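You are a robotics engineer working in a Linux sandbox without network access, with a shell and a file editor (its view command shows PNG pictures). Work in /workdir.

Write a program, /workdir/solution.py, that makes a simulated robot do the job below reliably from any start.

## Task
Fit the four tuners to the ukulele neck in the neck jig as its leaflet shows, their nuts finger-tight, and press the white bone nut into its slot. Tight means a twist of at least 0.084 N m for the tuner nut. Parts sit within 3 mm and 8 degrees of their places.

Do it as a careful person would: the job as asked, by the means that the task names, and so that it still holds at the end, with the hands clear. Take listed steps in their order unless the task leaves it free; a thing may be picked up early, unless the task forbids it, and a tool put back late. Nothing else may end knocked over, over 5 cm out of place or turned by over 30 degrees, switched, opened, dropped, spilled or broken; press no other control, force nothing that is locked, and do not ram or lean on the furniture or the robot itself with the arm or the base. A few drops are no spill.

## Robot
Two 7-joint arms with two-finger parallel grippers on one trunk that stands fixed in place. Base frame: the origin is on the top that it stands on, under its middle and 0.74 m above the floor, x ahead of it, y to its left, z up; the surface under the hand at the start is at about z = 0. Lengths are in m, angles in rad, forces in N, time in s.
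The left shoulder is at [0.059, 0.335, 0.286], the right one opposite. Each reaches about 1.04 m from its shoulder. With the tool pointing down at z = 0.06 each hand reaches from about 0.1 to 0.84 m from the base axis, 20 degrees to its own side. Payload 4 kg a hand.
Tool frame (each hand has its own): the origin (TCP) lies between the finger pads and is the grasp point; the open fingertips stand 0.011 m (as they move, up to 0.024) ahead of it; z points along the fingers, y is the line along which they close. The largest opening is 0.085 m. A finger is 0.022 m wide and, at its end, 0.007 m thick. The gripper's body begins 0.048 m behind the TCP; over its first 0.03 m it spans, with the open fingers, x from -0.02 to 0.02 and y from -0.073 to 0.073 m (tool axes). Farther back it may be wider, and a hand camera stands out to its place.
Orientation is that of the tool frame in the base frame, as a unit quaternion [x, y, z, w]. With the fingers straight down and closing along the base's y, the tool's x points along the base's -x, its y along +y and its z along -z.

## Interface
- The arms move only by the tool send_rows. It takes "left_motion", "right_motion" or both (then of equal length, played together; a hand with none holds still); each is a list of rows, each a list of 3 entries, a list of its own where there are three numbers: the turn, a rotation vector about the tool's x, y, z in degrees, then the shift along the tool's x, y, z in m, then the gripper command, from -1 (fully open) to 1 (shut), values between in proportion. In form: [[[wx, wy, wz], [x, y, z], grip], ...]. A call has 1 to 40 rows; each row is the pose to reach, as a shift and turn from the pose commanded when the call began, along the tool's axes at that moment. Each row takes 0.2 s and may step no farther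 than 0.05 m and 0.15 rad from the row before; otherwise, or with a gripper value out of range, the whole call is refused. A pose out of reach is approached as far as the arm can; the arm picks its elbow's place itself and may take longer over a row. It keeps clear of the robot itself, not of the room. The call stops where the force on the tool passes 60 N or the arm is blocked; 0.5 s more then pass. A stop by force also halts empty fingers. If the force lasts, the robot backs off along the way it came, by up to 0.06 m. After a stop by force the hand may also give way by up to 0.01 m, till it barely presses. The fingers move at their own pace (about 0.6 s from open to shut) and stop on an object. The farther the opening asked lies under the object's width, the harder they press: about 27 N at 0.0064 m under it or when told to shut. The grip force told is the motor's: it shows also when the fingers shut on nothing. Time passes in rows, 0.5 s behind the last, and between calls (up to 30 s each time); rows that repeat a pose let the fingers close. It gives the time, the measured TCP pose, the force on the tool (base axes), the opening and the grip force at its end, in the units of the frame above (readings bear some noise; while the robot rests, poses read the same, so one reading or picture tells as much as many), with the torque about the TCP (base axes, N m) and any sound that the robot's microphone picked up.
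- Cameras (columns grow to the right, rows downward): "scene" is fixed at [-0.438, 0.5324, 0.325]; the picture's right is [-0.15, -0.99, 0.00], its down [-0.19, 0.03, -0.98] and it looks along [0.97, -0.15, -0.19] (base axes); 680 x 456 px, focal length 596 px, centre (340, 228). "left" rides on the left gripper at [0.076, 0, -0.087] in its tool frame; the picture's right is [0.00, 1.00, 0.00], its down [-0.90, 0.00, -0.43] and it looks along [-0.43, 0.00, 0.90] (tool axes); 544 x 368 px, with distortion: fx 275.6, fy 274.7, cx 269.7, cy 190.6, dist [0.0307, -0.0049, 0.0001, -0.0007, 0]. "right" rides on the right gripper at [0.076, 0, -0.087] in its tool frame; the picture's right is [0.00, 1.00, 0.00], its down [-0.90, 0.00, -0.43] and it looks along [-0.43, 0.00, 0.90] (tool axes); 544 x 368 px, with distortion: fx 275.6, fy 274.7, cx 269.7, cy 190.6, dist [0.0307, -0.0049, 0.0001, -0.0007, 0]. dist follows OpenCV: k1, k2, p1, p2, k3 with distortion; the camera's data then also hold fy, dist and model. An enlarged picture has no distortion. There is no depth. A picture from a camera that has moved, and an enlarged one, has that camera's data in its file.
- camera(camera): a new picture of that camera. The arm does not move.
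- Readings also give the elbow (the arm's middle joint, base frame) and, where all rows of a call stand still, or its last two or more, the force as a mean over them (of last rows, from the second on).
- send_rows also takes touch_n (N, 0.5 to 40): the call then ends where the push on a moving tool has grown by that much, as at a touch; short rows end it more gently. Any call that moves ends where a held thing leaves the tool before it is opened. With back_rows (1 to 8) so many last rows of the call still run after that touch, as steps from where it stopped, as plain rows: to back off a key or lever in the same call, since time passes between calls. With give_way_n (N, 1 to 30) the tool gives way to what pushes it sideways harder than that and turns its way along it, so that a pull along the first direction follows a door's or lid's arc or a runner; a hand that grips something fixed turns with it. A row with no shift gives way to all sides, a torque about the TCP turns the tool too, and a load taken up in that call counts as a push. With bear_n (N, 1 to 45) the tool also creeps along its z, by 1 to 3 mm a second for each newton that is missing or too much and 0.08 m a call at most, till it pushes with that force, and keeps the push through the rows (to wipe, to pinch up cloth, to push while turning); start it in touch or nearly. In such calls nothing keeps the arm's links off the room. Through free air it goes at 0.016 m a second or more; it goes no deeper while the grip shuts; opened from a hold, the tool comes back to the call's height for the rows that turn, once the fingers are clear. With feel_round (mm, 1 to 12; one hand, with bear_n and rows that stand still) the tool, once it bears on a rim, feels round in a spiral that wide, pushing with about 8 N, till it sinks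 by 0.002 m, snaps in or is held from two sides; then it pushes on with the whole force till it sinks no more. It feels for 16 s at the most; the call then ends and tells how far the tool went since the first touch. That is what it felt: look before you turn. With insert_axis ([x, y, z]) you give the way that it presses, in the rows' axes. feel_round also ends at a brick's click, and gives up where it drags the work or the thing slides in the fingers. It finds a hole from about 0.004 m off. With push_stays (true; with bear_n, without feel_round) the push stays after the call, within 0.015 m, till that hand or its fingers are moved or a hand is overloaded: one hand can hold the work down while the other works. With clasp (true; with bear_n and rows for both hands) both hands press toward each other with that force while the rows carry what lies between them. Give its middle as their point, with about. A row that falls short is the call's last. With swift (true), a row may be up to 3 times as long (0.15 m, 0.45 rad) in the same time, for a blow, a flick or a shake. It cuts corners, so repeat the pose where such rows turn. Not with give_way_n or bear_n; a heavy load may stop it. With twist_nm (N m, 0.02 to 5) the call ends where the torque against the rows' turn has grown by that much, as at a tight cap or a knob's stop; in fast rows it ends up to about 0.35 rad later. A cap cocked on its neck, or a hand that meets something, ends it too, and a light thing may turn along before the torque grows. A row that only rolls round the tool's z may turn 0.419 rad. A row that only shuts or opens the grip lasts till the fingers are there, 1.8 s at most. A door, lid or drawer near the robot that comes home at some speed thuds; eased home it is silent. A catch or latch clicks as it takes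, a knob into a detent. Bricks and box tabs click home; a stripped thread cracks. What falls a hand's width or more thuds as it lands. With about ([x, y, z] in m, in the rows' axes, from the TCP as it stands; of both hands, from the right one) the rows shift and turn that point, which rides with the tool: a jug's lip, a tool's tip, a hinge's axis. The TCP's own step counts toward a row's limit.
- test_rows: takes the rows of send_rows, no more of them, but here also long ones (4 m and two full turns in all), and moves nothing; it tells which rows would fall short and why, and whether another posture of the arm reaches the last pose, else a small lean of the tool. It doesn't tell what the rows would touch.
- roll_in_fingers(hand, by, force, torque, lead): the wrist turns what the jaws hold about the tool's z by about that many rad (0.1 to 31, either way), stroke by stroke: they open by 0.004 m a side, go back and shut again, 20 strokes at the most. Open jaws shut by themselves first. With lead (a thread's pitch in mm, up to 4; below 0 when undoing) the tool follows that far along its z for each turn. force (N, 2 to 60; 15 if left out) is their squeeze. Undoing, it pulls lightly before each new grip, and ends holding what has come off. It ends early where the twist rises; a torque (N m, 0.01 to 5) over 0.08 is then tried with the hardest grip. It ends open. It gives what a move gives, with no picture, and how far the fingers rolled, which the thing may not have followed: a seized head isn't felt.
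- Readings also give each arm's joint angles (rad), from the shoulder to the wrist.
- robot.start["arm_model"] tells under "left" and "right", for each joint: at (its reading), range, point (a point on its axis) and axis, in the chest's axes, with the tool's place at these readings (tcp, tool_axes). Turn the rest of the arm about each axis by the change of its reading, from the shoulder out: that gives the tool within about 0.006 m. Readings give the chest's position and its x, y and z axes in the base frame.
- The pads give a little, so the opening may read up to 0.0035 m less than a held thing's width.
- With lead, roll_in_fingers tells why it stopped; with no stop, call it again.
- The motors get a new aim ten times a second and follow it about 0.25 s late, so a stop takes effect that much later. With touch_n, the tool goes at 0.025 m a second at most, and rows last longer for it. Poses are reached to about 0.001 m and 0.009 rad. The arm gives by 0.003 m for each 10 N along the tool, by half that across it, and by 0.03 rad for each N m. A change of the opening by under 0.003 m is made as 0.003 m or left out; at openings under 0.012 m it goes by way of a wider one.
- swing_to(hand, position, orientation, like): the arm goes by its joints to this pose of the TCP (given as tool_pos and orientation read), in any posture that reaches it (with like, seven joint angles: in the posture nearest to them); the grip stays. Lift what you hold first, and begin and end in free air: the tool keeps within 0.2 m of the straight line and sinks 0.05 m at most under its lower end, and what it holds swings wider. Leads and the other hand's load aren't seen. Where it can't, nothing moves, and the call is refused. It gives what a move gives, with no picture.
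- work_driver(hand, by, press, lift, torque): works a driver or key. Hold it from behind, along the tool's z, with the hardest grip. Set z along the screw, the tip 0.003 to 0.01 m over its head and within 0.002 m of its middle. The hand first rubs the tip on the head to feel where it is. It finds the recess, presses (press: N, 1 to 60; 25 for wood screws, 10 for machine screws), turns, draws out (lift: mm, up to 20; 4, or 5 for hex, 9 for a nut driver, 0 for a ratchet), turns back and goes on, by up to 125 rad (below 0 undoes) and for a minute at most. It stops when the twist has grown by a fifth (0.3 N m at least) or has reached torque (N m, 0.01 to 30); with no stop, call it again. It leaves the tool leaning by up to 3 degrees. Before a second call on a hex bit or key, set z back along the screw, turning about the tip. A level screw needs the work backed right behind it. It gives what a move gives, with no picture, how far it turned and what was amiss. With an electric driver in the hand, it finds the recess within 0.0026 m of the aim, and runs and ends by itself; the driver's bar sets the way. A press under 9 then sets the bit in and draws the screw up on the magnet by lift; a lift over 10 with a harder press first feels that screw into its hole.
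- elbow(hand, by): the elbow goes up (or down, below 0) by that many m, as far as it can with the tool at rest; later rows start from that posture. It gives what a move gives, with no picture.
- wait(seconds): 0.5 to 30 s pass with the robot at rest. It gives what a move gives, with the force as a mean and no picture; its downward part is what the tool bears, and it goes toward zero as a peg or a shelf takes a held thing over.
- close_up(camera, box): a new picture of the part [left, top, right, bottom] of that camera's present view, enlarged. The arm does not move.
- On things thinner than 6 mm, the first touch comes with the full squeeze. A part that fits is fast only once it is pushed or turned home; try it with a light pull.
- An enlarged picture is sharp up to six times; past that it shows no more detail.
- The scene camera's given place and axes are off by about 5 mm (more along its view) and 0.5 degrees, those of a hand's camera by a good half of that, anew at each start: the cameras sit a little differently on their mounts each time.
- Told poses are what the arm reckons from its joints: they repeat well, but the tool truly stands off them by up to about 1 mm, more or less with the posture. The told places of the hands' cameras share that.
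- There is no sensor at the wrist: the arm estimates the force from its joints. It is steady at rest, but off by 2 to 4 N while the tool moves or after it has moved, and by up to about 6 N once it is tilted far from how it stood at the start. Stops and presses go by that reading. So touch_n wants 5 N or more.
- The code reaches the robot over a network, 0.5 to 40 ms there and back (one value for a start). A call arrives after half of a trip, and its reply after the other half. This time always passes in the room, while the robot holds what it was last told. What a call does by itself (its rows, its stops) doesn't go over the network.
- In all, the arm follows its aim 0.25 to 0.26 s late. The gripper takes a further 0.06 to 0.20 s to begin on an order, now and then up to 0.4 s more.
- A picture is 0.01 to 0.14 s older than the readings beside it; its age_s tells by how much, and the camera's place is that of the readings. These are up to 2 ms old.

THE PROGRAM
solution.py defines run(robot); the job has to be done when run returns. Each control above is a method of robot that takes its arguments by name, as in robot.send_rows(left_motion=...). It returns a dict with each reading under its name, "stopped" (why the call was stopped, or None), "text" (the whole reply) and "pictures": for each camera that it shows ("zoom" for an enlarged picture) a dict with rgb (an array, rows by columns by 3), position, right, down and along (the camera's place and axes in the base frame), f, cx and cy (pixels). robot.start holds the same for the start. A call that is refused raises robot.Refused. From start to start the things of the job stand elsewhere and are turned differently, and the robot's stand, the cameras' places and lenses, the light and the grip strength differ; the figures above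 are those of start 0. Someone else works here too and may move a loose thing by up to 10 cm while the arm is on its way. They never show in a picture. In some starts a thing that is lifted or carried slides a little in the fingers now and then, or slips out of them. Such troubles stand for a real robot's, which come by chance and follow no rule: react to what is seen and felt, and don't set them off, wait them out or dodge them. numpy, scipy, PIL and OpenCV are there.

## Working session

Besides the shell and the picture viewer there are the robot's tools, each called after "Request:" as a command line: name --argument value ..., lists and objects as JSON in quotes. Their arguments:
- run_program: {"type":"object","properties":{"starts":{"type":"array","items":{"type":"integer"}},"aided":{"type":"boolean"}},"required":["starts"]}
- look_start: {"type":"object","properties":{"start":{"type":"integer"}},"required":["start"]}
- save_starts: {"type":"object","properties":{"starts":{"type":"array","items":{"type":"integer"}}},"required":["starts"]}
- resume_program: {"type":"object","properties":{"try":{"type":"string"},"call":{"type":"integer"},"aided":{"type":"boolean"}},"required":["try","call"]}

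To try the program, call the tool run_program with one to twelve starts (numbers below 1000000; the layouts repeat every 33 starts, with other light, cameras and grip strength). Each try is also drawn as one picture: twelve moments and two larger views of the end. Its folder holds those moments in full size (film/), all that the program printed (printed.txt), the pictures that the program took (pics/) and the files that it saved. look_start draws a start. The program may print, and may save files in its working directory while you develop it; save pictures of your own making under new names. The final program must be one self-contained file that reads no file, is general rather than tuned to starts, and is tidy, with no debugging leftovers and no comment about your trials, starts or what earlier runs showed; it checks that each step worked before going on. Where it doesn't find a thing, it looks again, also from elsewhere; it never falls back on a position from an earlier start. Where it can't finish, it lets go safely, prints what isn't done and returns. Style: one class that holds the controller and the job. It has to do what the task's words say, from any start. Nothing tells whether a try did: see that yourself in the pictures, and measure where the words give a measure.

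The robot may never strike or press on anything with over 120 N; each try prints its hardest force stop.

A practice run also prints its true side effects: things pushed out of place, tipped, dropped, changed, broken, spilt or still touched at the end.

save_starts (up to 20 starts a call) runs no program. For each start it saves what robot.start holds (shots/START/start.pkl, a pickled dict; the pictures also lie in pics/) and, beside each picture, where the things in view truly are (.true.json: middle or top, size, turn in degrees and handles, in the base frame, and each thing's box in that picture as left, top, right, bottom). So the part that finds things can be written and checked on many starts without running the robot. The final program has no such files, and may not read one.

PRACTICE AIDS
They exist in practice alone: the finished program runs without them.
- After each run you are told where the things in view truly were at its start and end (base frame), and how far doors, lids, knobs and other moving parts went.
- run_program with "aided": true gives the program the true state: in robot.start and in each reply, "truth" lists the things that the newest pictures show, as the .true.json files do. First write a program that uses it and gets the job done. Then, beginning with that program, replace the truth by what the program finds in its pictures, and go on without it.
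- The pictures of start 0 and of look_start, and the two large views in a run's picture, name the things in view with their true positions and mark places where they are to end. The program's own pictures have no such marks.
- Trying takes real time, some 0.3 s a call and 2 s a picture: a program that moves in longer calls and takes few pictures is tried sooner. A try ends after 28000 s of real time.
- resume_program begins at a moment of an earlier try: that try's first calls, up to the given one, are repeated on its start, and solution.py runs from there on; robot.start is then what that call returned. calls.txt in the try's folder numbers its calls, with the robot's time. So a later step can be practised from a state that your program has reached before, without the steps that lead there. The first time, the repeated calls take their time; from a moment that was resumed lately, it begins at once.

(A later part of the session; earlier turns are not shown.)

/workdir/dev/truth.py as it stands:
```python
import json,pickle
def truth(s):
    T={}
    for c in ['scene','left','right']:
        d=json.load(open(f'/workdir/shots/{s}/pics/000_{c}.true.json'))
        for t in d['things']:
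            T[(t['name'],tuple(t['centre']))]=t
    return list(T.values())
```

```bash
cd /workdir; cat dev/src/c_fetch.py
```

```text
    def is_loose(self, name, pose, slack=0.004):
        """Whether a part seen at this pose can be a loose one of this kit that lies on something."""
        x, y = self.on_jig(pose[:3])[:2]
        if not (-0.47 < x < 0.4 and -0.32 < y < 0.42):
            return False
        if name == "neck":
            return True
        if any(thing.name == name and gap(thing.pose, pose) < 0.009 for thing in self.fitted):
            return False
        if name == "washer" and name not in self.dropped:
            return not self.is_on_jig(pose)
        return any(abs(max(self.levels(pose, margin)) - pose[2]) < slack for margin in (-0.003, 0.003))

    def in_sight(self, view, point):
        """Whether no face lies between the camera and a point."""
        return not any(top[0, 2] > point[2] + 0.009 and encloses(top, unproject(view, project(view, point), top[0, 2]))
                       for top in self.surfaces())

    def note(self, part, pose, score):
        """Remember a loose thing, unless two close looks have not found it there."""
        apart = {"neck": 0.3, "tuner": 0.02}.get(part.name, 0.014)
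        twins, doubts = ([t for t in things if t.name == part.name
                          and gap(t.pose, pose) < apart * (1 if t.part is part or apart < 0.02 else 1.8)]
                         for things in (self.known, self.dismissed))
        if len(doubts) > 1 or not self.is_loose(part.name, pose):
            return
        if not twins:
            self.known.append(SimpleNamespace(name=part.name, part=part, pose=pose, score=score,
                                              misses=[miss for t in doubts for miss in t.misses]))
        elif score >= twins[0].score - 0.05 * (part is twins[0].part):
            twins[0].part, twins[0].pose, twins[0].score = part, pose, score

    def forget(self, *things):
        self.known = [thing for thing in self.known if not any(thing is gone for gone in things)]

    def dismiss(self, *things):
        self.forget(*things)
        self.dismissed += things

    def forms(self, name):
        """The ways that a part may lie."""
        return [KINDS[name], FALLEN[name]] if name in self.dropped and name in FALLEN else [KINDS[name]]

    def yaws(self, part, step):
        """The ways that a loose part may be turned; the neck lies about along the jig."""
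        if part.name == "neck":
            return self.jig[3] + np.radians(np.arange(-90, 91, step))
        return np.arange(0, part.period - 0.01, np.radians(step))

    def note_all(self, view, centre, radius):
        """Remember every loose part that a picture shows round centre."""
        if radius > 0.1 and not any(thing.name == "neck" for thing in self.fitted):
            score, pose = search(view, HEAD, ORANGE, centre * [1, 1, 0], radius, self.yaws(KINDS["neck"], 6), 0.0025)[0]
            if score > KINDS["neck"].score:
                self.note(KINDS["neck"], pose, score)
        for name in {name for name, _ in self.todo()} - {"neck"}:
            levels = self.levels(centre, radius) if name in self.dropped else [0.012 * (name == "washer")]
            for part, z in itertools.product(self.forms(name), np.unique(np.round(levels, 3))):
                for score, pose in sightings(view, part, np.r_[centre[:2], z], radius, self.yaws(part, 12)):
                    if score > part.score and self.in_sight(view, pose[:3]):
                        self.note(part, pose, score)

    def look_further(self):
        """Look over the next strip of the table."""
        x, y, side = LOOKOUTS[self.lookouts % len(LOOKOUTS)]
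        self.lookouts += 1
        ways = []
        for hand, turned, lean in itertools.product(self.jig_for, (0, 1), (0, 0.15, -0.15, 0.3)):
            axes = tool_down(self.jig[3] + np.pi * (side + turned), lean)
            eye = spot(self.jig, x, y, 0) - 0.39 * axes @ turn([0, -0.14, 0])[:, 2]
            ways.append(SimpleNamespace(hand=hand, poses=[(eye - axes @ self.mount[hand][0], axes)],
                                        cost=6 * abs(lean) + 2 * turned * (y != 0)))
        way = self.easiest(ways)
        if way and self.travel(way.hand, *way.poses[0]):
            for left in (0, 0.47):
                view = self.snap(way.hand, left, 0, left + 0.53, 0.53)
                self.note_all(view, unproject(view, np.array(view.size) / 2, 0), 0.24)

    def look_round(self, hand, point):
        """Look from higher up for what lies round a point near the hand."""
        self.spread(hand, 0.085)
        self.rise(hand, 0.17)
        self.note_all(self.snap(hand, 0, 0, 1, 1), point, 0.15)

    def candidates(self, name):
        """The known things of a kind, after looking further if some are missing; those on the jig go first."""
        needed = sum(step[0] == name for step in self.todo())
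        for looks in range(2 * len(LOOKOUTS) + 1):
            things = [thing for thing in self.known if thing.name == name]
            if len(things) >= needed or things and self.lookouts >= len(LOOKOUTS):
                return [thing for thing in things if self.is_on_jig(thing.pose)] or things
            if looks == len(LOOKOUTS):
                self.dropped.add(name)
            self.look_further()
        raise RuntimeError(f"no {name} was found")

    def pinpoint(self, hand, thing):
        """Measure a thing from the hand above it; false if it isn't there."""
        for washer in [t for t in self.known if t.name == "washer" and gap(t.pose, thing.pose) < 0.07][:1]:
            if self.rack is None:
                self.find_rack(self.look(hand, washer.pose[:3], 0.13), washer.pose)
        if thing.name == "washer":
            return self.pinpoint_washer(hand, thing)
        if thing.name == "neck":
            return self.pinpoint_neck(hand, thing)
        view = self.look(hand, spot(thing.pose, 0, 0, 8), 0.055)
        self.note_all(view, thing.pose[:3], 0.045)
        found = [(*search(view, part.outline, PALE, thing.pose, 0.01 if part is thing.part else 0.016,
                          self.yaws(part, 4), 0.0006)[0], part) for part in self.forms(thing.name)]
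        log("forms", [round(f[0], 2) for f in found])
        score, pose, part = max(found, key=lambda f: f[0] - f[2].score)
        if score < part.score:
            return False
        pose = fit_pose([view], part.outline, pose, [0.001, 0.001, 1e-6, 0.05], PALE, (4, 3, 2))[0]
        if thing.name == "bone nut" and thing.name in self.dropped:
            part, pose = bone_lies(view, part, pose)
        thing.part, thing.pose = part, pose
        return True

    def pinpoint_neck(self, hand, thing):
        view = self.look(hand, spot(thing.pose, 30, 0, 8), 0.11)
        score, pose = search(view, HEAD_NEAR, ORANGE, thing.pose, 0.025, self.yaws(thing.part, 4), 0.0012)[0]
        thing.pose = fit_pose([view], HEAD_NEAR, pose, [0.001, 0.001, 1e-6, 0.05], ORANGE, (4, 3, 2))[0]
        return score > thing.part.score

    def pinpoint_washer(self, hand, thing):
        """A washer may lie at any height or lean, so it takes two pictures, one from straight above."""
        (position, axes), near = self.aim[hand], thing.pose[:3]
        views = [self.look(hand, near, 0.04)]
        rim = placed(WASHER_RIM, thing.pose)[::6, :3]

        def drawback(shift):
            view = mounted(SimpleNamespace(**{**vars(views[0]), "tcp": position + shift, "f": FOCUS,
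                                              "centre": FRAME / 2, "size": FRAME}), self.mount[hand])
            hidden = np.mean([not (visible(view, point) and self.in_sight(view, point)) for point in rim])
            return (self.strain(hand, position + shift, axes) + 10 * hidden
                    + 100 * min(gap(view.eye, near), max(0.03, gap(views[0].eye, near))))

        self.move(hand, position + min((0.08 * heading(a) for a in np.radians(np.arange(0, 360, 15))), key=drawback))
        views.append(self.look(hand, near, 0.04))
        self.move(hand, position)
        spots = [pose for view in views for _, pose in washers(view, near, 0.024)
                 if self.is_loose("washer", pose, 0.016)]
        if not spots:
            return False
        pose, share = find_washer(views, min(spots, key=lambda s: gap(s, near)))
        log("washer", round(share, 2), pose)
        pose[4:] *= tilt_of(attitude(pose)) > LEANING
        foot = pose[2] - 0.008 * np.sin(tilt_of(attitude(pose)))
        floor = min(self.levels(pose, 0.009), key=lambda z: abs(z - foot))
        pose[:3] = unproject(views[0], project(views[0], pose[:3]), pose[2] + floor - foot)
        thing.pose = pose
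        return share > thing.part.score and self.is_loose("washer", pose, 0.016)

    def find_rack(self, view, near):
        score, pose = search(view, RACK, PINE, near[:3] * [1, 1, 0], 0.09, np.radians(np.arange(0, 180, 2)), 0.001)[0]
        if score > 0.6:
            self.rack = fit_pose([view], RACK, pose, [0.002, 0.002, 1e-6, 0.03], PINE)[0]

    def surfaces(self):
        """The outlines of the level faces that a part may lie on."""
        bodies = [(JIG_TOPS, self.jig)] + [(RACK_TOPS, self.rack)] * (self.rack is not None)
        bodies += [(NECK_TOPS, thing.pose) for thing in self.known + self.fitted if thing.name == "neck"]
        return [placed(top, pose) for tops, pose in bodies for top in tops]

    def levels(self, point, margin=0.0):
        """The heights of the faces that reach to within margin of a point."""
        return [0.0] + [top[0, 2] for top in self.surfaces() if encloses(top, point, margin)]

    # ------------------------------------------------------------ taking things

    def obstacles(self, point, but=None):
        """Points on top of all that lies round a point."""
        outlines = self.surfaces()
        grid = point[:2] + MM * np.mgrid[-35:36:5, -35:36:5].reshape(2, -1).T
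        outlines += [np.array([[*p, *top[0, 2:]]]) for top in outlines if encloses(top, point, 0.04)
                     for p in grid if encloses(top, p)]
        for other in self.known + self.fitted:
            if other is not but and other.name != "neck":
                outlines.append(placed(other.part.outline, other.pose))
                if other.part is KINDS["tuner"] and gap(other.pose, point) > 0.01:
                    outlines.append(placed(POST_TOP[::3], other.pose))
        points = np.vstack(outlines)[:, :3]
        return points[gap(points.T, point) < 0.35]

    def holds_on(self, thing, part):
        """Where the fingertips can take a part: their place, the tool's axes, its cant, and a cost."""
        if part.name == "washer":
            yield from self.holds_on_washer(thing)
            return
        for turned, (lean, cant) in itertools.product(part.turns, LEANS):
            raised = PAD * abs(lean) + (part.width / 2 + 0.007) * abs(cant)
            yield (spot(thing.pose, *part.hold / MM) + raised * UP, tool_down(thing.pose[3] + turned, lean),
                   cant, 40 * abs(lean) + 90 * abs(cant))

    def holds_on_washer(self, thing):
        """The pads take a washer by its rim; one that lies flat on a face only by their corners."""
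        middle, normal = spot(thing.pose, 0, 0, 1), attitude(thing.pose)[:, 2]
        tilt = tilt_of(attitude(thing.pose))
        floor = thing.pose[2] - 0.008 * np.sin(tilt)
        for yaw in bearing(-normal) + np.radians([0, 8, -8]) if tilt else KINDS["washer"].turns:
            sides = [max(self.levels(middle + side * heading(yaw + np.pi / 2))) for side in (-0.009, 0.009)]
            if not tilt and max(sides) > floor - 0.004:
                # They catch only at some places on the rim, so the hand is turned on after each miss.
                tried = sum(max(0, 1 - abs(wrap(yaw - bearing(miss[:, 0]), np.pi / 4)) / 0.2) for miss in thing.misses)
                for lean, cost in ((-0.35, 4), (0.35, 10)):
                    axes = tool_down(yaw, lean)
                    yield (middle + 0.0007 * axes[:, 2] - np.sign(lean) * 0.0095 * axes[:, 0], axes, 0,
                           cost + 8 * tried)
                continue
            for lean, slide in itertools.product((0, 0.15, 0.3, 0.45) if tilt else (0, -0.2, 0.2),
                                                 np.array([0, 2, -2, 4, -4, 6, -6, 8, -8]) * MM):
                axes = tool_down(yaw, lean)
                tips = middle + 0.0025 * axes[:, 2] + slide * axes[:, 0]
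                if lowest(tips, axes) > (floor if tilt else max(sides)):
                    yield tips, axes, 0, 24 * lean ** 2 + 8 * (tilt - lean) ** 2 + 200 * abs(slide)

    def grasps(self, thing, seat):
        """The ways to take a thing and then to bring it to its seat."""
        cost = 0 if thing.part.ready else 60 - 50 * thing.score
        yield from self.grasps_as(thing, thing.part, seat, cost)
        if thing.part is KINDS["tuner"]:
            yield from self.grasps_as(thing, BY_THE_POST, seat, 25 - 7 * len(thing.misses))
        if thing.name in self.dropped - {"tuner", "neck"}:
            yield from self.rakes(thing, cost + 18 - 2 * len(thing.misses))

    def rakes(self, thing, extra):
        """The ways to draw a low part along under the shut fingertips, to where there is more room."""
        top = placed(thing.part.outline, thing.pose)[:, :3]
        middle, points = top.mean(0), self.obstacles(thing.pose[:3], thing)

        def room(shift, floor):
            higher = points[points[:, 2] > floor + 0.001]
            return gap((top[::4] + shift).T[..., None], higher.T).min(initial=0.025)

        now, drags = room(0 * UP, thing.pose[2]), []
        for angle, length in itertools.product(np.radians(np.arange(0, 360, 45)), (0.012, 0.024, 0.04)):
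            drag = length * heading(self.jig[3] + angle)
            narrowest = min(room(t * drag, thing.pose[2]) for t in np.linspace(0.004 / length, 1, 12))
            gain = room(drag, max(self.levels(middle + drag, -0.002))) - now
            if gain > 0.003 and narrowest > min(now, 0.002):
                drags.append((100 * length - 400 * gain, drag))
        for (cost, drag), turned in itertools.product(sorted(drags, key=lambda d: d[0])[:3], range(8)):
            axes = tool_down(self.jig[3] + turned * np.pi / 4)
            for x, y in itertools.product((0, 0.006, -0.006, 0.012, -0.012), (0, 0.007, -0.007)):
                tips, far = middle + axes @ [x, y, 0], np.hypot(x, y)
                cramped = max(crowding(points, tips + t * drag, axes, 0) for t in (0, 0.5, 1))
                start = tips + fingertip(0) * UP
                for hand in self.jig_for:
                    yield SimpleNamespace(hand=hand, thing=thing, held=None, drag=drag,
                                          poses=[(above(start), axes), (start, axes)],
                                          cost=extra + 10 + cost + 200 * far + cramped / 2 + missed(thing, axes))

    def rake(self, way):
        hand, start = way.hand, way.poses[1][0]
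        self.spread(hand, 0)
        self.move(hand, above(start) - 0.005 * UP, way.poses[1][1])
        self.fingers(hand, 0)
        self.move(hand, start - 0.003 * UP, step=0.004, touch_n=TOUCH)
        if self.pose(hand)[0][2] < start[2] + 0.005:
            self.play(hand, [self.aim[hand]] * 4, bear_n=5)
            self.move(hand, self.pose(hand)[0] + way.drag - 0.001 * UP, step=0.004, touch_n=2 * TOUCH)
            way.thing.pose[:3] += (self.pose(hand)[0] - start) * [1, 1, 0]
        log("EV rake", way.thing.name, self.on_jig(start) * 1000, way.drag @ attitude(self.jig) * 1000, (self.pose(hand)[0] - start) * 1000)
        way.thing.misses.append(way.poses[1][1])
        self.rise(hand)

    def grasps_as(self, thing, part, seat, extra):
        pose = thing.pose
        points = self.obstacles(spot(pose, *part.hold / MM), thing)
        for tips, axes, cant, cost in self.holds_on(thing, part):
            cost += extra + crowding(points, tips, axes, part.width) + missed(thing, axes)
            # The pads square the part up, so that it can be tilted only about their closing line.
            square = turn(axes[:, 1] * (np.r_[pose[4:], 0, 0][:2] @ axes[:2, 1])) @ turn(pose[3] * UP)
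            canted = axes @ turn([cant, 0, 0])
            for hand in self.jig_for:
                held = SimpleNamespace(name=thing.name, part=part, hand=hand, thing=thing, axes=axes.T @ square,
                                       offset=(pose[:3] - tips) @ axes + UP * fingertip(part.width),
                                       origin=(tips - canted[:, 2] * fingertip(part.width), canted))
                yaw = bearing(seat[:3] - self.shoulder[hand]) + np.pi if part.period < 2 else None
                poses = [held.origin] + [self.tool_for(held, seat, yaw)] * part.ready
                yield SimpleNamespace(hand=hand, thing=thing, held=held, cost=cost,
                                      poses=[(above(p), a) for p, a in poses] + poses)

    def tool_for(self, held, seat, yaw=None):
        """The tool's pose that puts the held part at seat; a round part lets the hand face any yaw."""
        axes = attitude(seat) @ held.axes.T
        if yaw is not None:
            axes = turn(UP * (yaw - bearing(-axes[:, 0]))) @ axes
        return seat[:3] - axes @ held.offset, axes

    def holds(self, held):
        return held is not None and self.grip[held.hand] == 1 and abs(self.width(held.hand) - held.part.width) < 0.003

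    def approach(self, name, seat):
        """Go above the part that is easiest to take and measure it; gives the way to take it, if it is there."""
        things = self.candidates(name)
        for looks in range(3):
            way = self.easiest([way for thing in things for way in self.grasps(thing, seat)])
            if way is None:
                self.dismiss(*things)
                return None
            (position, axes), (tcp, tool), things = way.poses[0], self.aim[way.hand], [way.thing]
            if looks and gap(tcp, position) < 0.025 and np.linalg.norm(turn_of(tool @ axes.T)) < 0.3:
                break
            self.fingers(way.hand, 0.07)
            arrived = self.travel(way.hand, position, axes)
            if not arrived or looks < 2 and not self.pinpoint(way.hand, way.thing):
                way.thing.misses.append(axes)
                if arrived:
                    self.dismiss(way.thing)
                    self.look_round(way.hand, way.thing.pose[:3])
                return None
        return way

    def fetch(self, name, seat):
        """Pick up a part that can go to seat; gives how it is held."""
        self.dismissed = []
        for _ in range(30):
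            way = self.approach(name, seat)
            if way is None:
                continue
            held, thing = way.held, way.thing
            if held is None:
                self.rake(way)
            elif self.grasp(held):
                self.forget(thing)
                self.dismissed = []
                self.vacated += [thing.pose[:3]] * int(thing.pose[2] < 0.003 and name != "neck")
                in_the_way = name == "tuner" and any(t.name == name and self.is_on_jig(t.pose) for t in self.known)
                if held.part.ready and not in_the_way:
                    return held
                self.set_right(held)
            else:
                thing.misses.append(held.origin[1])
                self.dropped.add(name)
                self.shaken |= name == "tuner" and self.is_on_jig(thing.pose)
                if len(thing.misses) > (16 if thing.part.ready else 5):
                    self.dismiss(thing)
        raise RuntimeError(f"no {name} could be picked up")

    def release(self, held):
        self.fingers(held.hand, held.part.width + (0.015 if held.name == "neck" else 0.008))
        self.aim[held.hand] = self.pose(held.hand)

    def pinch(self, held):
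        """Shut the fingers on a part; true if it is between them."""
        hand = held.hand
        if held.name == "washer":
            # A hard squeeze shoots a washer away unless it is held squarely, so a light one comes first.
            for width in (0.019, 0.013):
                self.fingers(hand, width)
            self.move(hand, held.origin[0] + 0.004 * UP)
            if self.width(hand) < 0.0139:
                return False
        self.fingers(hand, 0)
        return self.holds(held)

    def grasp(self, held):
        """Go down on a part, shut the fingers and lift it; true if it came along."""
        hand, (position, axes) = held.hand, held.origin
        self.spread(hand, held.part.width + (0.016 if held.name == "neck" else 0.009))
        self.move(hand, above(position) - 0.005 * UP, axes)
        by_corners = held.name == "washer" and abs(held.offset[0]) > 0.009
        self.move(hand, position - 0.0025 * UP * by_corners, step=0.004, touch_n=TOUCH)
        if self.pose(hand)[0][2] < position[2] + 0.002:
            held.offset = held.offset + (position - self.pose(hand)[0]) * [1, 1, not by_corners] @ axes * [1, 0, 1]
            if self.pinch(held):
                self.held = held
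                self.rise(hand, step=0.015)
                if self.holds(held):
                    return True
            self.release(held)
        self.rise(hand)
        return False

    def carry(self, held, position, axes):
        """Take a part to above this pose; the long neck goes straight and keeps its direction."""
        hand = held.hand
        if held.name != "neck":
            return self.travel(hand, above(position), axes) and self.holds(held)
        self.rise(hand, CARRY + 0.008)
        return self.move(hand, above(position) + 0.008 * UP, axes, step=0.02) and self.holds(held)

    def set_down(self, held, position, axes):
        """Let go of a part with the tool at this pose; false if it is lost or the hand did not get there."""
        hand, steep = held.hand, tilt_of(axes) > STEEP
        if not (self.holds(held) and self.carry(held, position, upright(axes) if steep else axes)):
            return False
        self.move(hand, above(position), axes)
        if self.is_at(hand, above(position), axes):
            self.move(hand, position - 0.0005 * UP, step=0.004, touch_n=2 * TOUCH)
        arrived = self.holds(held) and self.pose(hand)[0][2] < position[2] + 0.004
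        if arrived:
            self.release(held)
        self.rise(hand)
        if steep:
            self.move(hand, self.aim[hand][0], upright(axes))
        return arrived

    def put_back(self, held):
        """Return a part to where it was taken from, or else find out where it has got to."""
        hand = held.hand
        if self.set_down(held, *held.origin):
            held.thing.misses.append(held.origin[1])
            self.known.append(held.thing)
            return
        below = self.pose(hand)[0] * [1, 1, 0]
        if self.holds(held):
            self.move(hand, below, step=0.004, touch_n=TOUCH)
        self.release(held)
        self.dropped.add(held.name)
        self.shaken |= held.name in ("tuner", "neck")
        self.look_round(hand, below)

    def stands(self, held):
        """The ways to set a part down at or near a place that was cleared, stood up if it has fallen."""
        for cleared, shift in itertools.product(self.vacated, [0 * UP] + [heading(a) for a in range(6)]):
            place = cleared * [1, 1, 0] + 0.025 * shift
            points = self.obstacles(place)
            cost = (10 * gap(place, held.origin[0]) + shift @ shift + 1000 * max(0, 0.045 - gap(points.T, place).min())
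                    + 100 * max(0, 0.2 - min(gap(place, p) for p in (self.chest, *self.shoulder.values()))))
            for yaw in np.radians(np.arange(0, 360, 30)):
                postures = ([tool_down(yaw, -share * RIGHTING) for share in (0, 0.5, 1)] if held.part.fallen
                            else [turn(yaw * UP) @ held.origin[1]])
                axes = postures[-1]
                ahead, position = fingertip(held.part.width) * axes[:, 2], place - axes @ held.offset
                position[2] = max(position[2], -lowest(ahead, axes))
                yield SimpleNamespace(hand=held.hand, place=place, yaw=yaw, wrist=position - WRIST * axes[:, 2],
                                      poses=[(above(position), a) for a in postures] + [(position, axes)],
                                      cost=cost + 3 * crowding(points, position + ahead, axes, 0.04))

    def set_right(self, held):
        """Set a part that can't be fitted as it is held down in a free place, to take it anew."""
        self.dropped.add(held.name)
        ways = list(self.stands(held))
        for _ in range(4):
            way = self.easiest(ways)
            log("EV right", held.name, held.part.fallen, way and (way.place, round(way.cost)))
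            if way is None or not self.holds(held):
                break
            if self.set_down(held, *way.poses[-1]):
                self.note(KINDS[held.name], np.r_[way.place, way.yaw], 0)
                return
            ways = [other for other in ways if gap(other.wrist, way.wrist) > 0.1]
        self.put_back(held)

    def measure_held(self, view, held):
        """Correct how the part sits in the fingers by a picture of it."""
        part = held.part
        grip = held.offset + held.axes @ part.hold

        def pose(values):
            return grip + values[:3] + turn(values[3:]) @ (held.offset - grip), turn(values[3:]) @ held.axes

        def shape(values, v):
            offset, axes = pose(values)
            return as_seen(part, v.tcp + v.tool @ offset, v.tool @ axes, v)

        fits = [fit([view], shape, [slide * MM, 0, 0, 0, 0, 0], part.play, part.material, (16, 8, 4, 2))
                for slide in (0, 2.5, -2.5, 5, -5)]
        values, share = max(fits, key=lambda found: found[1] - 30 * abs(found[0][0]))
        held.offset, held.axes = pose(values)
        log("held", held.name, round(share, 2), values * 1000)
```

```bash
cd /workdir; cat dev/src/d_job.py; cat dev/m10.py; cat dev/devwrap.py; cat dev/build.py; cat dev/full.py
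```

```text
    # ------------------------------------------------------------ putting things in

    def seat(self, name, place, hand=None):
        """The pose that a part is let down to, as this hand reckons it."""
        jig = self.jig_for.get(hand, self.jig)
        turned = np.copysign(np.pi / 2, place[1]) if name == "tuner" else 0.0
        return np.r_[spot(jig, *place, FITTINGS[name].z), jig[3] + turned]

    def facing(self, held, seat):
        """The best yaw of the hand for a round part at a post; None for the other parts."""
        if held.part.period > 2:
            return None
        points, ways = self.obstacles(seat[:3]), []
        for turned in np.radians(np.arange(-135, 136, 15)):
            yaw = bearing(self.shoulder[held.hand] - seat[:3]) + turned
            strokes = (0, 0.8, 1.6, 2.4) if held.name == "nut" else (0,)
            poses = [self.tool_for(held, seat, yaw - stroke) for stroke in strokes]
            tips = poses[0][0] + poses[0][1][:, 2] * fingertip(0.016)
            cost = crowding(points[points[:, 2] > 0.04], tips, poses[0][1], 0.016)
            ways.append(SimpleNamespace(hand=held.hand, poses=poses, yaw=yaw,
                                        cost=cost + abs(turned) * (held.name == "nut")))
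        way = self.easiest(ways)
        if way is None:
            raise RuntimeError("a post is out of reach")
        return way.yaw

    def sight(self, view, held, place):
        """The seat of a part, corrected by where a picture shows the mark of its place."""
        how, seat = FITTINGS[held.name], self.seat(held.name, place, held.hand)
        jig = self.jig_for[held.hand]
        on_post = held.part.period < 2
        guess = np.r_[spot(jig, *np.multiply(place, on_post), how.mark_z), jig[3]]
        mark, share = max((fit_pose([view], mark, guess, [0.001, 0.001, 1e-4, 0.004], how.material, (16, 8, 4, 2))
                           for mark in how.marks), key=lambda found: found[1])
        log("mark", round(share, 2), (mark - guess) * 1000)
        if share < 0.4 or gap(mark, guess) > 0.003:
            return seat
        return np.r_[mark[:3] + turn(UP * (mark[3] - guess[3])) @ (seat[:3] - guess[:3]), seat[3] + mark[3] - guess[3]]

    def insert(self, held, place):
        """Bring a part over its place, measure both and let it down; true if it went in."""
        hand, how, seat = held.hand, FITTINGS[held.name], self.seat(held.name, place, held.hand)
        yaw = self.facing(held, seat)
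        if not self.carry(held, *self.tool_for(held, seat, yaw)):
            return False
        for _ in range(2):
            position, axes = self.tool_for(held, seat, yaw)
            # A camera that leans over a round part sees the post only if the part stands off it.
            aside = -how.hover * axes[:, 2] * [1, 1, 0] * (yaw is not None and axes[2, 0] > 0)
            self.move(hand, position + how.hover * UP + aside, axes, step=0.02)
            if not self.holds(held):
                return False
            view = self.look(hand, spot(seat, how.field[0] / MM, 0, how.field[1] / MM) + aside / 2, how.field[2])
            self.measure_held(view, held)
            position, axes = self.tool_for(held, self.sight(view, held, place), yaw)
            self.move(hand, position + how.entry * UP, axes, step=0.01)
            if not self.holds(held):
                return False
            position[2] += max(0, seat[2] - lowest(position + fingertip(self.width(hand)) * axes[:, 2], axes))
            self.move(hand, position - 0.003 * UP, step=0.002, touch_n=5 if held.name == "neck" else TOUCH)
            log("short", held.name, (self.pose(hand)[0] - position) * 1000)
            if self.pose(hand)[0][2] > position[2] + how.slack and held.name != "neck" and self.holds(held):
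                self.play(hand, [self.aim[hand]] * 4, bear_n=8, feel_round=3)
                log("felt", (self.pose(hand)[0] - position) * 1000)
            if self.pose(hand)[0][2] <= position[2] + how.slack or not self.holds(held):
                return self.holds(held)
            self.move(hand, self.aim[hand][0] + 0.004 * UP)
            self.aim[hand] = self.pose(hand)
            self.rise(hand, position[2] + how.hover, step=0.01)
        return False

    def press(self, hand, place, z, force, opening=0.0):
        """Press the fingertips down on a point of the jig; gives by how much they stay above it."""
        jig = self.jig_for[hand]
        position = spot(jig, *place, z) + fingertip(opening) * UP
        way = self.easiest([SimpleNamespace(hand=hand, cost=0, poses=[(position, tool_down(jig[3] + turned))])
                            for turned in np.radians([0, 90, 180, 270])])
        if way is None or not self.travel(hand, above(position) + 0.005 * UP, way.poses[0][1]):
            raise RuntimeError("the work is out of reach")
        self.fingers(hand, opening)
        self.move(hand, position - 0.002 * UP, step=0.004, touch_n=TOUCH)
        self.play(hand, [self.aim[hand]] * 10, bear_n=force)
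        height = self.pose(hand)[0][2] - position[2]
        log("pressed", height * 1000, self.snapped)
        self.rise(hand)
        self.aim[hand] = self.pose(hand)
        return height

    def shows(self, hand, name, place):
        """Whether a picture from the hand above shows a part in its place."""
        seat, part = self.seat(name, place, hand), KINDS[name]
        view = self.look(hand, seat[:3] + 0.015 * UP, 0.09 if name == "neck" else 0.045)
        yaws = self.yaws(part, 6) if name == "nut" else [seat[3]]
        score, pose = max((search(view, FITTINGS[name].rim, weights, seat, 0.008, yaws, 0.0004)[0]
                           for weights in part.material.reshape(3, -1).T), key=lambda found: found[0])
        log("shows", round(score, 2), round(gap(pose, seat) * 1000, 1))
        return score > 0.5 and gap(pose, seat) < 0.0028

    def fell_in(self, held, place):
        """Whether a part that slipped out of the fingers above its place has dropped into it."""
        hand, seat = held.hand, self.seat(held.name, place, held.hand)
        if self.holds(held) or gap(self.pose(hand)[0] + self.pose(hand)[1] @ held.offset, seat) > 0.01:
            return False
        self.release(held)
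        self.rise(hand)
        return self.shows(hand, held.name, place)

    def screw_down(self, held, place):
        """Turn the held nut till the twist is reached twice in a row; true if it is then down."""
        hand, axes = held.hand, self.aim[held.hand][1]
        lowest = spot(self.jig_for[hand], *place, WASHER_TOP + 1.3) + fingertip(KINDS["nut"].width) * UP
        if tilt_of(axes) > 0.03 or not self.holds(held):
            self.release(held)
            self.move(hand, lowest + THREAD * MM * UP, upright(axes), step=0.003)
        turned, stops = 0.0, 0
        while stops < 2 and turned < 60:
            by = 2.0 if stops else 7.0
            if turned:
                position = self.aim[hand][0] if gap(self.aim[hand][0], lowest) < 0.003 else lowest
                self.move(hand, np.r_[position[:2], lowest[2] + (by - 2) / (2 * np.pi) * PITCH * MM])
            self.order(hand, "roll_in_fingers", self.aim[hand],
                       {"hand": hand, "by": by, "force": 20, "torque": TWIST, "lead": PITCH})
            self.spread(hand, KINDS["nut"].width + 0.008)
            self.aim[hand] = self.pose(hand)
            rolled = self.now["fingers rolled"]
            turned += max(rolled, 0.5)
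            stops = stops + 1 if "torque asked" in (self.now["stopped"] or "") and (not stops or rolled < 0.3) else 0
            log("rolled", turned, stops, (self.pose(hand)[0] - lowest) * 1000)
        return stops == 2 and turned / (2 * np.pi) * PITCH > THREAD - 1.5

    def secure(self, held, place):
        """Let go of a part that is in, finish it as its kind needs, and check that it sits."""
        hand = held.hand
        if held.name == "nut":
            tight = self.screw_down(held, place)
            self.rise(hand)
            return tight
        self.release(held)
        self.rise(hand)
        if held.name == "tuner":
            return self.shows(hand, held.name, place)
        if held.name == "neck":
            return any(self.press(hand, place, HEAD_TOP, force) < 0.0015 for force in (10, 20))
        if held.name == "washer":
            if self.shows(hand, held.name, place):
                return True
            self.press(hand, place, WASHER_TOP, 8, 0.0105)
            return self.shows(hand, held.name, place)
        for force in (22, 35):
            self.press(hand, place, BONE_TOP, force)
            if self.snapped:
                return True
        return False

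    # ------------------------------------------------------------ the job

    def todo(self):
        done = [(thing.name, thing.place) for thing in self.fitted]
        return [step for step in STEPS if step not in done]

    def install(self, name, place):
        """Fetch a part and fit it; one that is lost or does not go in is left for another try."""
        held = self.fetch(name, self.seat(name, place))
        hand, self.snapped = held.hand, False
        if self.insert(held, place) or self.fell_in(held, place):
            position, axes = self.pose(hand)
            if self.secure(held, place):
                self.fitted.append(SimpleNamespace(name=name, place=place, part=held.part, pose=self.seat(name, place),
                                                   seen_from=(hand, above(position), axes)))
                return
            if name == "nut":
                raise RuntimeError("a nut would not go down its thread")
            self.travel(hand, above(position), axes)
            self.grasp(SimpleNamespace(**{**vars(held), "origin": (position, axes)}))
        self.put_back(held)

    def check_tuners(self):
        """Take the tuners that no longer sit in their pockets for loose ones again."""
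        self.shaken = False
        for tuner in list(self.fitted):
            hand = tuner.seen_from[0]
            if self.travel(*tuner.seen_from) and not self.shows(hand, tuner.name, tuner.place):
                log("EV unseated", tuner.place)
                self.fitted = [thing for thing in self.fitted if thing is not tuner]
                self.dropped.add("tuner")
                self.look_round(hand, tuner.pose[:3])

    def work(self):
        self.find_jig()
        for hand in reversed(HANDS):
            if gap(self.shoulder[hand], self.jig) < 0.68:
                self.calibrate(hand)
        for _ in range(3):
            self.look_further()
        self.finish()

    def finish(self):
        for _ in range(2 * len(STEPS)):
            if self.shaken:
                self.check_tuners()
            if self.todo():
                self.install(*self.todo()[0])

    def withdraw(self):
        """Set down what is still held and take the hands away from the work."""
        if self.holds(self.held):
            self.put_back(self.held)
        if self.active is not None:
            self.rise(self.active)
            self.fingers(self.active, 0.07)
            self.park(self.active)

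    def run(self):
        for stage in (self.work, self.withdraw):
            try:
                stage()
            except (RuntimeError, self.robot.Refused) as trouble:
                print(f"Stopped: {trouble}.")
        left = [name for name, _ in self.todo()]
        print("Not done: " + ", ".join(left) + "." if left else "The tuners and the bone nut are fitted.")


def run(robot):
    UkuleleFitter(robot).run()
# drop parts over the jig on purpose and let the program recover
def run(robot):
    d = make(robot); rng = np.random.default_rng(int(abs(robot.start['left_tool_pos'][0]) * 1e4) + SEED)
    Dev.screw_down = lambda s, held, place: (s.release(held), True)[1]
    def drops(name, place, count):
        seat = d.seat(name, place); held = d.fetch(name, seat)
        for k in range(count):
            x, y = rng.uniform(-65, 65), rng.uniform(-55, 55)
            if name == 'bone nut': x += 30
            log('EV drop', name, round(x), round(y)); h = held.hand
            d.travel(h, above(spot(d.jig, x, y, 0)), d.aim[h][1]); d.fingers(h, held.part.width + 0.012)
            d.put_back(held)
            if d.shaken: d.check_tuners()
            t0 = d.now['time']
            try: held = d.fetch(name, seat)
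            except RuntimeError as e: log('EV FAILED', e); return
            log('EV got', round(d.now['time'] - t0), np.round(d.on_jig(held.origin[0])[:2] * 1000))
        d.put_back(held)
    try:
        if not STATE:
            d.find_jig()
            for hand in reversed(HANDS):
                if gap(d.shoulder[hand], d.jig) < 0.68: d.calibrate(hand)
            for _ in range(3): d.look_further()
        for done, count in PLAN:
            while len(d.fitted) < done: d.install(*d.todo()[0])
            if count: drops(*d.todo()[0], count)
    except Exception: log(traceback.format_exc()); raise
SEED = 0
PLAN = [(7, 6)]


# ======================= development wrapper (never in the final file)
import pickle, time, base64, traceback, json
np.set_printoptions(suppress=True, linewidth=200, precision=4)
LOG = open('log.txt', 'w')
def log(*a):
    print(*a, file=LOG); LOG.flush()
class Spy:
    def __init__(s, robot):
        s._r = robot; s.start = robot.start; s.Refused = robot.Refused; s.n = CALL0
    def __getattr__(s, name):
        f = getattr(s._r, name)
        def g(**k):
            s.n += 1
            try: o = f(**k)
            except Exception as e:
                log('#%d %s REFUSED %s' % (s.n, name, e)); raise
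            if 'truth' in o and name in ('close_up', 'camera'): s.truth = o['truth']
            if name == 'close_up': return o
            h = k.get('hand') or ('left' if 'left_motion' in k else 'right')
            if name == 'wait': h = getattr(s, 'h', 'left')
            s.h = h
            extra = {a: b for a, b in k.items() if a not in ('hand', 'left_motion', 'right_motion', 'position', 'orientation', 'like')}
            if h + '_tool_pos' in o:
                known = ('time', 'left_', 'right_', 'chest', 'truth')
                rest = ' / '.join(l for l in o['text'].split('\n') if l.strip() and not l.startswith(known) and 'joints allow' not in l)
                log('#%d t%.1f %s %s n%d %s p%s F%s T%s w%.4f f%.0f q%s %s' % (s.n, o['time'], name[:5], h[0], len(k.get(h + '_motion', [])), extra or '', o[h + '_tool_pos'], o[h + '_contact_force'], o[h + '_wrist_torque'] if extra else '', o[h + '_width'], o[h + '_finger_force'], np.round(o[h + '_joint angles'], 2).tolist(), rest[:400]))
            else: log('#%d %s %s' % (s.n, name, o['text'][:600]))
            return o
        return g
class Dev(UkuleleFitter):
    def snap(s, hand, *box):
        v = UkuleleFitter.snap(s, hand, *box)
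        names = [f.name for f in traceback.extract_stack() if f.name not in ('snap', 'look', '<lambda>', '<listcomp>')]
        name = 'v%04d_%s' % (s.robot.n, names[-1])
        d = dict(v.__dict__); d['rgb'] = cv2.imencode('.png', v.rgb.astype(np.uint8)[:, :, ::-1])[1]; d['hand'] = hand
        d['truth'] = self_truth = s.robot.__dict__.get('truth')
        for t in self_truth or []:
            c = np.array(t.get('centre', t.get('middle', [9, 9, 9])))
            if gap(c, v.tcp) < (0.06 if 'neck' in t['name'] else 0.022): log('   truth', {k: b for k, b in t.items() if k not in ('box', 'size', 'handles', 'boxes')}, 'rel tcp', (c - v.tcp) @ v.tool * 1000)
        pickle.dump(d, open(name + '.pkl', 'wb')); log('#%d picture %s' % (s.robot.n, name))
        return v
    def pinpoint(s, hand, thing):
        before = thing.pose.copy(); ok = UkuleleFitter.pinpoint(s, hand, thing); log('pinpoint', thing.name, ok, before, thing.pose, '' if thing.part.ready else thing.part.fallen); return ok
    def look_further(s):
        UkuleleFitter.look_further(s); log('known', s.brief())
    def brief(s):
        return ' '.join('%s%s:%.2f(%.3f,%.3f,%.0f)' % (t.name[:2], '' if t.part.ready else t.part.fallen, t.score, *t.pose[:2], t.pose[2] * 1000) for t in s.known)
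    def grasp(s, held):
        log('grasp', held.hand, held.name, held.origin[0], 'z axis', held.origin[1][:, 2], 'offset', held.offset * 1000); ok = UkuleleFitter.grasp(s, held); log('grasped', ok); return ok
    def install(s, name, place):
        s.save('before %s %s' % (name, place)); UkuleleFitter.install(s, name, place)
    def put_back(s, held):
        log('PUT BACK', held.name); UkuleleFitter.put_back(s, held)
    def look_round(s, hand, point):
        UkuleleFitter.look_round(s, hand, point); log('LOOKED ROUND', s.brief())
    def withdraw(s):
        s.save('end'); UkuleleFitter.withdraw(s)
    def save(s, tag):
        d = {k: v for k, v in s.__dict__.items() if k not in ('robot', 'work')}
        d['now'] = {k: v for k, v in d['now'].items() if k not in ('pictures', 'truth')}
        pickle.dump(d, open('state%04d.pkl' % s.robot.n, 'wb')); log('== state', s.robot.n, tag)
def make(robot):
    spy = Spy(robot)
    if STATE:
        d = Dev.__new__(Dev); d.held = None; d.snapped = False; d.__dict__.update(pickle.loads(base64.b64decode(STATE))); d.robot = spy
        for k, b in dict(dismissed=[], dropped=set(), vacated=[], shaken=False).items(): d.__dict__.setdefault(k, b)
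        d.held = None
        for t in d.known + d.fitted:
            p = t.__dict__.get('part')
            t.part = KINDS[t.name] if p is None or p.ready else [q for q in [*FALLEN.values(), UPSIDE_DOWN] if q.outline.shape == p.outline.shape and np.allclose(q.outline, p.outline)][0]
        for t, (n, p) in zip(d.fitted, STEPS): t.__dict__.setdefault('place', p)
        return d
    return Dev(spy)
"""build.py final | build.py dev MAIN.py [state.pkl]"""
import sys,glob,base64,re,json
sys.path.insert(0,'/workdir/dev')
src=''.join(open(f).read() for f in sorted(glob.glob('/workdir/dev/src/*.py')))
open('/workdir/dev/sol.py','w').write(src)
if sys.argv[1]=='lib': sys.exit()
if sys.argv[1]=='final': src=''.join(l for l in src.splitlines(True) if not l.lstrip().startswith('log('))
if sys.argv[1]=='dev':
    state,call0='',0
    if len(sys.argv)>3:
        state=base64.b64encode(open(sys.argv[3],'rb').read()).decode(); call0=int(re.search(r'state(\d+)',sys.argv[3]).group(1))
    main=open(sys.argv[2]).read()
    src+='\nSTATE=%r\nCALL0=%d\n'%(state,call0)+open('/workdir/dev/devwrap.py').read()
    if 'TRUTH' in main:
        from truth import truth
        import pickle
        T={}
        for s in range(33):
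            st=pickle.load(open(f'/workdir/shots/{s}/start.pkl','rb'))
            T[s]=(st['left_tool_pos']+st['right_tool_pos'],[(t['name'],t['centre'],t['yaw'],t['tilt']) for t in truth(s)])
        src+='\nTRUTH=%r\n'%T
    src+=main
open('/workdir/solution.py','w').write(src)
def run(robot):
    d = make(robot)
    if STATE:
        d.work = d.finish
    try: d.run()
    except Exception: log(traceback.format_exc()); raise
```

```bash
cd /workdir; python3 dev/dr.py runs/029_start* | cut -c1-600; cat dev/util.py; cat dev/dr.py; cat dev/an.py
```

```text
===== runs/029_start36
drop washer 57 4: R#177 P#182(z36) G <got 20 [56 1]> 
drop washer 14 27: R#195 P#200(z36) G <got 22 [16 27]> 
drop washer 62 4: R#213 P#218(z36) lost#225 MISS P#232(z36) P#238(z36) lost#243 MISS P#251(z36) G <got 58 [57 23]> 
drop washer 64 41: R#264 P#269(z12) MISS P#282(z12) lost#288 lost#289 MISS P#296(z12) lost#303 MISS P#310(z14) G <got 83 [-128 -79]> 
drop washer 3 -52: R#323 P#328(z12) P#334(z12) <rake washer [ 1 -51 37] [ -0 -40 0] [11 -8 0]> P#346NO R#349 LLP#360(z6 t0.9) <rake washer [85 51 31] [28 28 0 ] [ 1 16 -5 ]> P#372(z0) P#378(z0) MISS P#392(z0) MISS P#405NO R#408 LLLLLP#428(z0) <rake washer [96 60 25] [8 8 0 ] [ 1 10 0]> P#441(z0) MISS P#454(z0) <rake washer [101 64 25] [8 8 0 ] [ 1 10 0]> P#467(z0) MISS P#480(z0) P#486(z0) MISS P#501(z0) P#507(z0) <rake washer [108 68 25] [8 8 0 ] [2 9 0]> P#520(z0) lost#526 MISS P#533(z0) MISS P#546(z0) MISS P#559(z0) MISS P#572(z0) MISS LP#588(z0) MISS LLLLLLLLLLLLLLLLLLLLL<FAILED no washer w
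===== runs/029_start44
drop washer 49 53: R#198 <unseated (-24, -20)> R#202 <unseated (24, -20)> R#208 <unseated (24, 20)> R#212 <unseated (0, 0)> R#216 P#226(z12) MISS P#235(z12) lost#240 MISS P#248(z12) lost#253 MISS P#261(z12) MISS P#270(z12) MISS P#279(z12) MISS P#288(z12) MISS P#297(z12) <rake washer [42 51 37] [ 0 12 0] [-8 1 0]> P#310(z12) <rake washer [43 54 37] [ 0 40 0] [-39 0 -4]> P#322(z14) G <got 174 [-250 -80]> 
drop washer -32 -6: R#335 P#340(z18 t0.4) P#346(z15) MISS P#357(z19 t0.6) P#363(z15) MISS P#374(z20 t0.8) MISS P#383(z15) P#389(z18 t0.5) <rake washer [-27 0 44] [-12 -0 0] [-0 -0 17]> P#401NO R#404 P#409(z5 t0.6) P#415NO R#418 P#423NO R#426 P#431NO R#434 P#439(z18 t0.5) P#445(z20 t0.8) MISS P#454(z15) P#460(z19 t0.5) MISS P#471(z15) P#477(z19 t0.5) MISS P#488(z15) P#494(z20 t0.8) MISS P#505(z15) P#511NO R#514 P#519(z20 t0.7) P#525(z15) MISS P#536NO R#539 P#544(z20 t0.8) P#550(z15) <rake washer [-18 0 40] [12 0 0] [ 0 0 19]> P#562(z15) P#568(z20 t0.7) <rake washer [-45 -5 45 ] [-24 -0 0] [ 0 0
drop washer -9 -5: R#680 P#685(z17 t0.3) P#691(z17 t0.3) MISS P#702(z21 t0.8) MISS P#711(z15) P#717(z21 t0.9) <rake washer [ -2 -29 46 ] [ 0 24 0] [ 0 -0 15]> P#729(z15) P#735(z18 t0.5) MISS P#746(z17 t0.3) P#752(z21 t0.9) <rake washer [-47 -14 46] [-28 28 0 ] [ 0 0 15]> P#764(z15) P#770(z20 t0.7) MISS P#781(z15) P#787(z18 t0.4) MISS P#798(z21 t0.9) P#804(z15) <rake washer [ 1 -31 40] [-8 8 0 ] [ 0 -0 21]> P#816(z15) P#822(z22 t1.1) <rake washer [-14 -7 46] [28 28 0 ] [ 0 0 15]> P#834(z21 t0.9) MISS P#843(z15) P#849(z21 t0.9) MISS P#858(z15) P#864(z19 t0.6) MISS P#875(z15) P#881(z21 t0.9) MISS
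===== runs/029_start59
drop washer 20 28: R#181 P#186(z12) P#192(z12) <rake washer [ 1 51 37] [ 0 40 0] [-39 -0 -3]> P#204(z14) G <got 46 [-249 -77]> 
drop washer 4 24: R#217 P#222(z36) G <got 19 [ 2 20]> 
drop washer -11 50: R#235 P#240(z0) P#246(z2 t0.2) <rake washer [ 7 79 27] [ 0 40 0] [-9 -0 -2 ]> P#260NO R#263 P#268(z0) MISS P#281(z0) G <got 97 [-103 111]> 
drop washer 59 22: R#294 P#299(z36) MISS P#312NO R#315 P#320(z12) lost#326 MISS P#333(z12) lost#341 MISS P#349(z12) lost#355 MISS P#362(z7 t1.2) P#368(z7 t1.2) <rake washer [34 79 31] [ 0 40 0] [-29 0 -8]> P#380(z0) lost#385 MISS P#393(z0) P#399(z0) MISS P#414(z0) P#420(z0) lost#425 MISS P#433(z0) P#440(z0) MISS P#453(z0) lost#458 MISS P#466(z0) P#472(z0) G <got 266 [-1 86]> 
drop washer 57 -34: R#487 P#492NO R#495 LLLLLLLLP#524(z5 t0.7) P#530NO R#533 LLLLLLLLLLP#568NO R#571 LLLLLLLLLLLLLLLLLLLLL<FAILED no washer was found> 
===== runs/029_start63
drop washer -55 43: R#179 P#185(z12) P#191(z12) <rake washer [-49 54 37] [-8 8 0 ] [-6 -5 -0]> P#204(z12) MISS P#217(z12) MISS P#230(z12) lost#235 MISS P#243(z12) G <got 114 [-50 54]> 
drop washer 32 -5: R#256 P#261(z36) lost#266 MISS P#274(z36) lost#279 MISS P#287(z36) MISS P#300(z36) lost#305 MISS P#313(z36) G <got 103 [35 -7]> 
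drop washer 34 -19: R#326 P#331(z36) MISS P#344(z36) lost#351 MISS P#358(z36) MISS P#371(z36) lost#376 MISS P#384(z36) lost#390 MISS P#397(z36) MISS P#410(z36) P#416(z36) MISS P#432(z36) P#438(z36) MISS P#451(z36) G <got 194 [46 -5]> 
drop washer 3 -25: R#464 P#469(z36) G <got 17 [ 3 -25]> 
drop washer 9 44: R#482 LLLLLLLP#508(z6) MISS P#522(z6) MISS P#536(z6) G <got 164 [-264 -68]> 
drop washer 64 -43: R#549 P#554(z12) G <got 26 [ 65 -45]> 
import sys,pickle,glob,os,time,re
sys.path.insert(0,'/workdir/dev')
os.system('python3 /workdir/dev/build.py lib')
from sol import *
from truth import truth
np.set_printoptions(suppress=True,linewidth=200,precision=4)
def load(f):
    d=pickle.load(open(f,'rb')); d['rgb']=cv2.imdecode(d['rgb'],1)[:,:,::-1].astype(np.float32); d['name']=f.split('runs/')[-1][:-4]
    return SimpleNamespace(**d)
def state(f):
    u=UkuleleFitter.__new__(UkuleleFitter); u.__dict__.update(pickle.load(open(f,'rb')))
    for t,(n,p) in zip(u.fitted,STEPS): t.__dict__.setdefault('place',p)
    for t in u.known+u.fitted: t.part=KINDS[t.name] if t.__dict__.get('part',KINDS[t.name]).ready else FALLEN[t.name]
    return u
def fresh(s):
    return UkuleleFitter(SimpleNamespace(start=pickle.load(open(f'/workdir/shots/{s}/start.pkl','rb'))))
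def show(v,outs=(),k=1.0,text=None,mask=False,gain=1.0):
    im=cv2.resize(np.clip(v.rgb*gain,0,255).astype(np.uint8)[:,:,::-1],None,fx=k,fy=k,interpolation=cv2.INTER_CUBIC if k>=1 else cv2.INTER_AREA)
    if mask:
        u,w=np.meshgrid(np.arange(4,v.size[0]-4,5),np.arange(4,v.size[1]-4,5)); px=np.stack([u,w],-1)
        for p in px[~visible(v,unproject(v,px,0.))]: cv2.circle(im,(int(p[0]*k),int(p[1]*k)),0,(0,0,255),-1)
    for n,E in enumerate(outs):
        for p in project(v,E[:,:3]):
            if np.all(np.abs(p)<1e4): cv2.circle(im,tuple(np.round((p+0.5)*k-0.5).astype(int).tolist()),0 if k<1.3 else 1,[(0,255,0),(255,255,0),(255,0,255),(0,0,255)][n%4],-1)
    cv2.putText(im,text if text is not None else getattr(v,'name',''),(3,13),0,0.42,(0,255,255),1)
    return im
def sheet(ims,cols,out='/workdir/dev/m.png'):
    h=max(i.shape[0] for i in ims); w=max(i.shape[1] for i in ims); rows=(len(ims)+cols-1)//cols
    W=np.zeros((rows*h,cols*w,3),np.uint8)
    for k,i in enumerate(ims): W[k//cols*h:k//cols*h+i.shape[0],k%cols*w:k%cols*w+i.shape[1]]=i
    cv2.imwrite(out,W)
if __name__=='__main__':
    sheet([show(load(f),k=float(sys.argv[2])) for f in sys.argv[3:]],int(sys.argv[1]))
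import sys,re
for d in sys.argv[1:]:
    print('=====',d,end=''); on=False
    for l in open(d+'/log.txt'):
        l=l.rstrip()
        if l.startswith('EV drop'): on=True; print('\n'+l[3:],end=': ')
        elif not on: continue
        elif 'picture' in l and 'look_round' in l: print('R'+l.split()[0],end=' '); 
        elif 'picture' in l: pic=l.split()[0]
        elif l.startswith('pinpoint'):
            a=re.findall(r'\[([^]]*)\]',l)[-1].split(); a=[float(x) for x in a]
            print('P%s%s'%(pic,'(z%.0f%s%s)'%(a[2]*1000,' t%.1f'%(a[4]**2+a[5]**2)**.5 if len(a)>4 and (a[4] or a[5]) else '',' fallen' if l.endswith('True') else '') if ' True [' in l else 'NO'),end=' ')
        elif l.startswith('grasped'): print('G' if 'True' in l else 'MISS',end=' ')
        elif l.startswith('EV right'): print('RIGHT(%s %s'%(l.split()[-1],'f' if 'True' in l else 'move'),end=' ')
        elif l.startswith('EV '): print('<'+re.sub(r'\s+',' ',re.sub(r'\.\d*','',l[3:]))+'>',end=' ')
        elif l.startswith('known'): print('L',end='')
        elif l.startswith('Traceback'): print('CRASH',end='')
        elif 'REFUSED' in l: print('ref',end=' ')
        elif 'out of reach' in l: print('short'+l.split()[0],end=' ')
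        elif 'left the tool' in l: print('lost'+l.split()[0],end=' ')
    print()
"""compact anomalies of runs"""
import sys,re
for d in sys.argv[1:]:
    out=[];last=0;t=0
    for l in open(d+'/log.txt'):
        m=re.match(r'#(\d+)(?: t([\d.]+))?',l)
        if m: last=int(m.group(1)); t=m.group(2) or t
        if l.startswith('== state'): out.append('|'+l.split()[2]+(l.split()[4][0].upper() if 'before' in l and 'neck' in l else l.split()[4][0] if 'before' in l else 'end'))
        elif 'REFUSED' in l: out.append('ref')
        elif 'left the tool' in l and not re.search(r'w0.01[123]\d f0',l): out.append('LOST#%d'%last)
        elif l.startswith('PUT BACK'): out.append('BACK#%d'%last)
        elif l.startswith('grasped False'): out.append('miss')
        elif l.startswith('pinpoint') and 'False' in l: out.append('gone')
        elif l.startswith('felt'): out.append('felt')
        elif l.startswith('known'): out.append('L')
        elif l.startswith('Traceback'): out.append('CRASH')
        elif l.startswith('EV '): out.append('<'+l[3:].strip()+'>')
        elif m and 'F[' in l:
            F=[float(x) for x in re.search(r'F\[([^]]*)\]',l).group(1).split(',')]
            if max(map(abs,F))>26 and 'bear_n' not in l or 'blocked' in l or 'passed 60' in l: out.append('FORCE#%d'%last)
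    s=[];
    for o in out:
        if s and s[-1][0]==o: s[-1][1]+=1
        else: s.append([o,1])
    print(d.split('/')[-1],'t',t,' '.join(o+('x%d'%n if n>1 else '') for o,n in s)[:int(900)])
```

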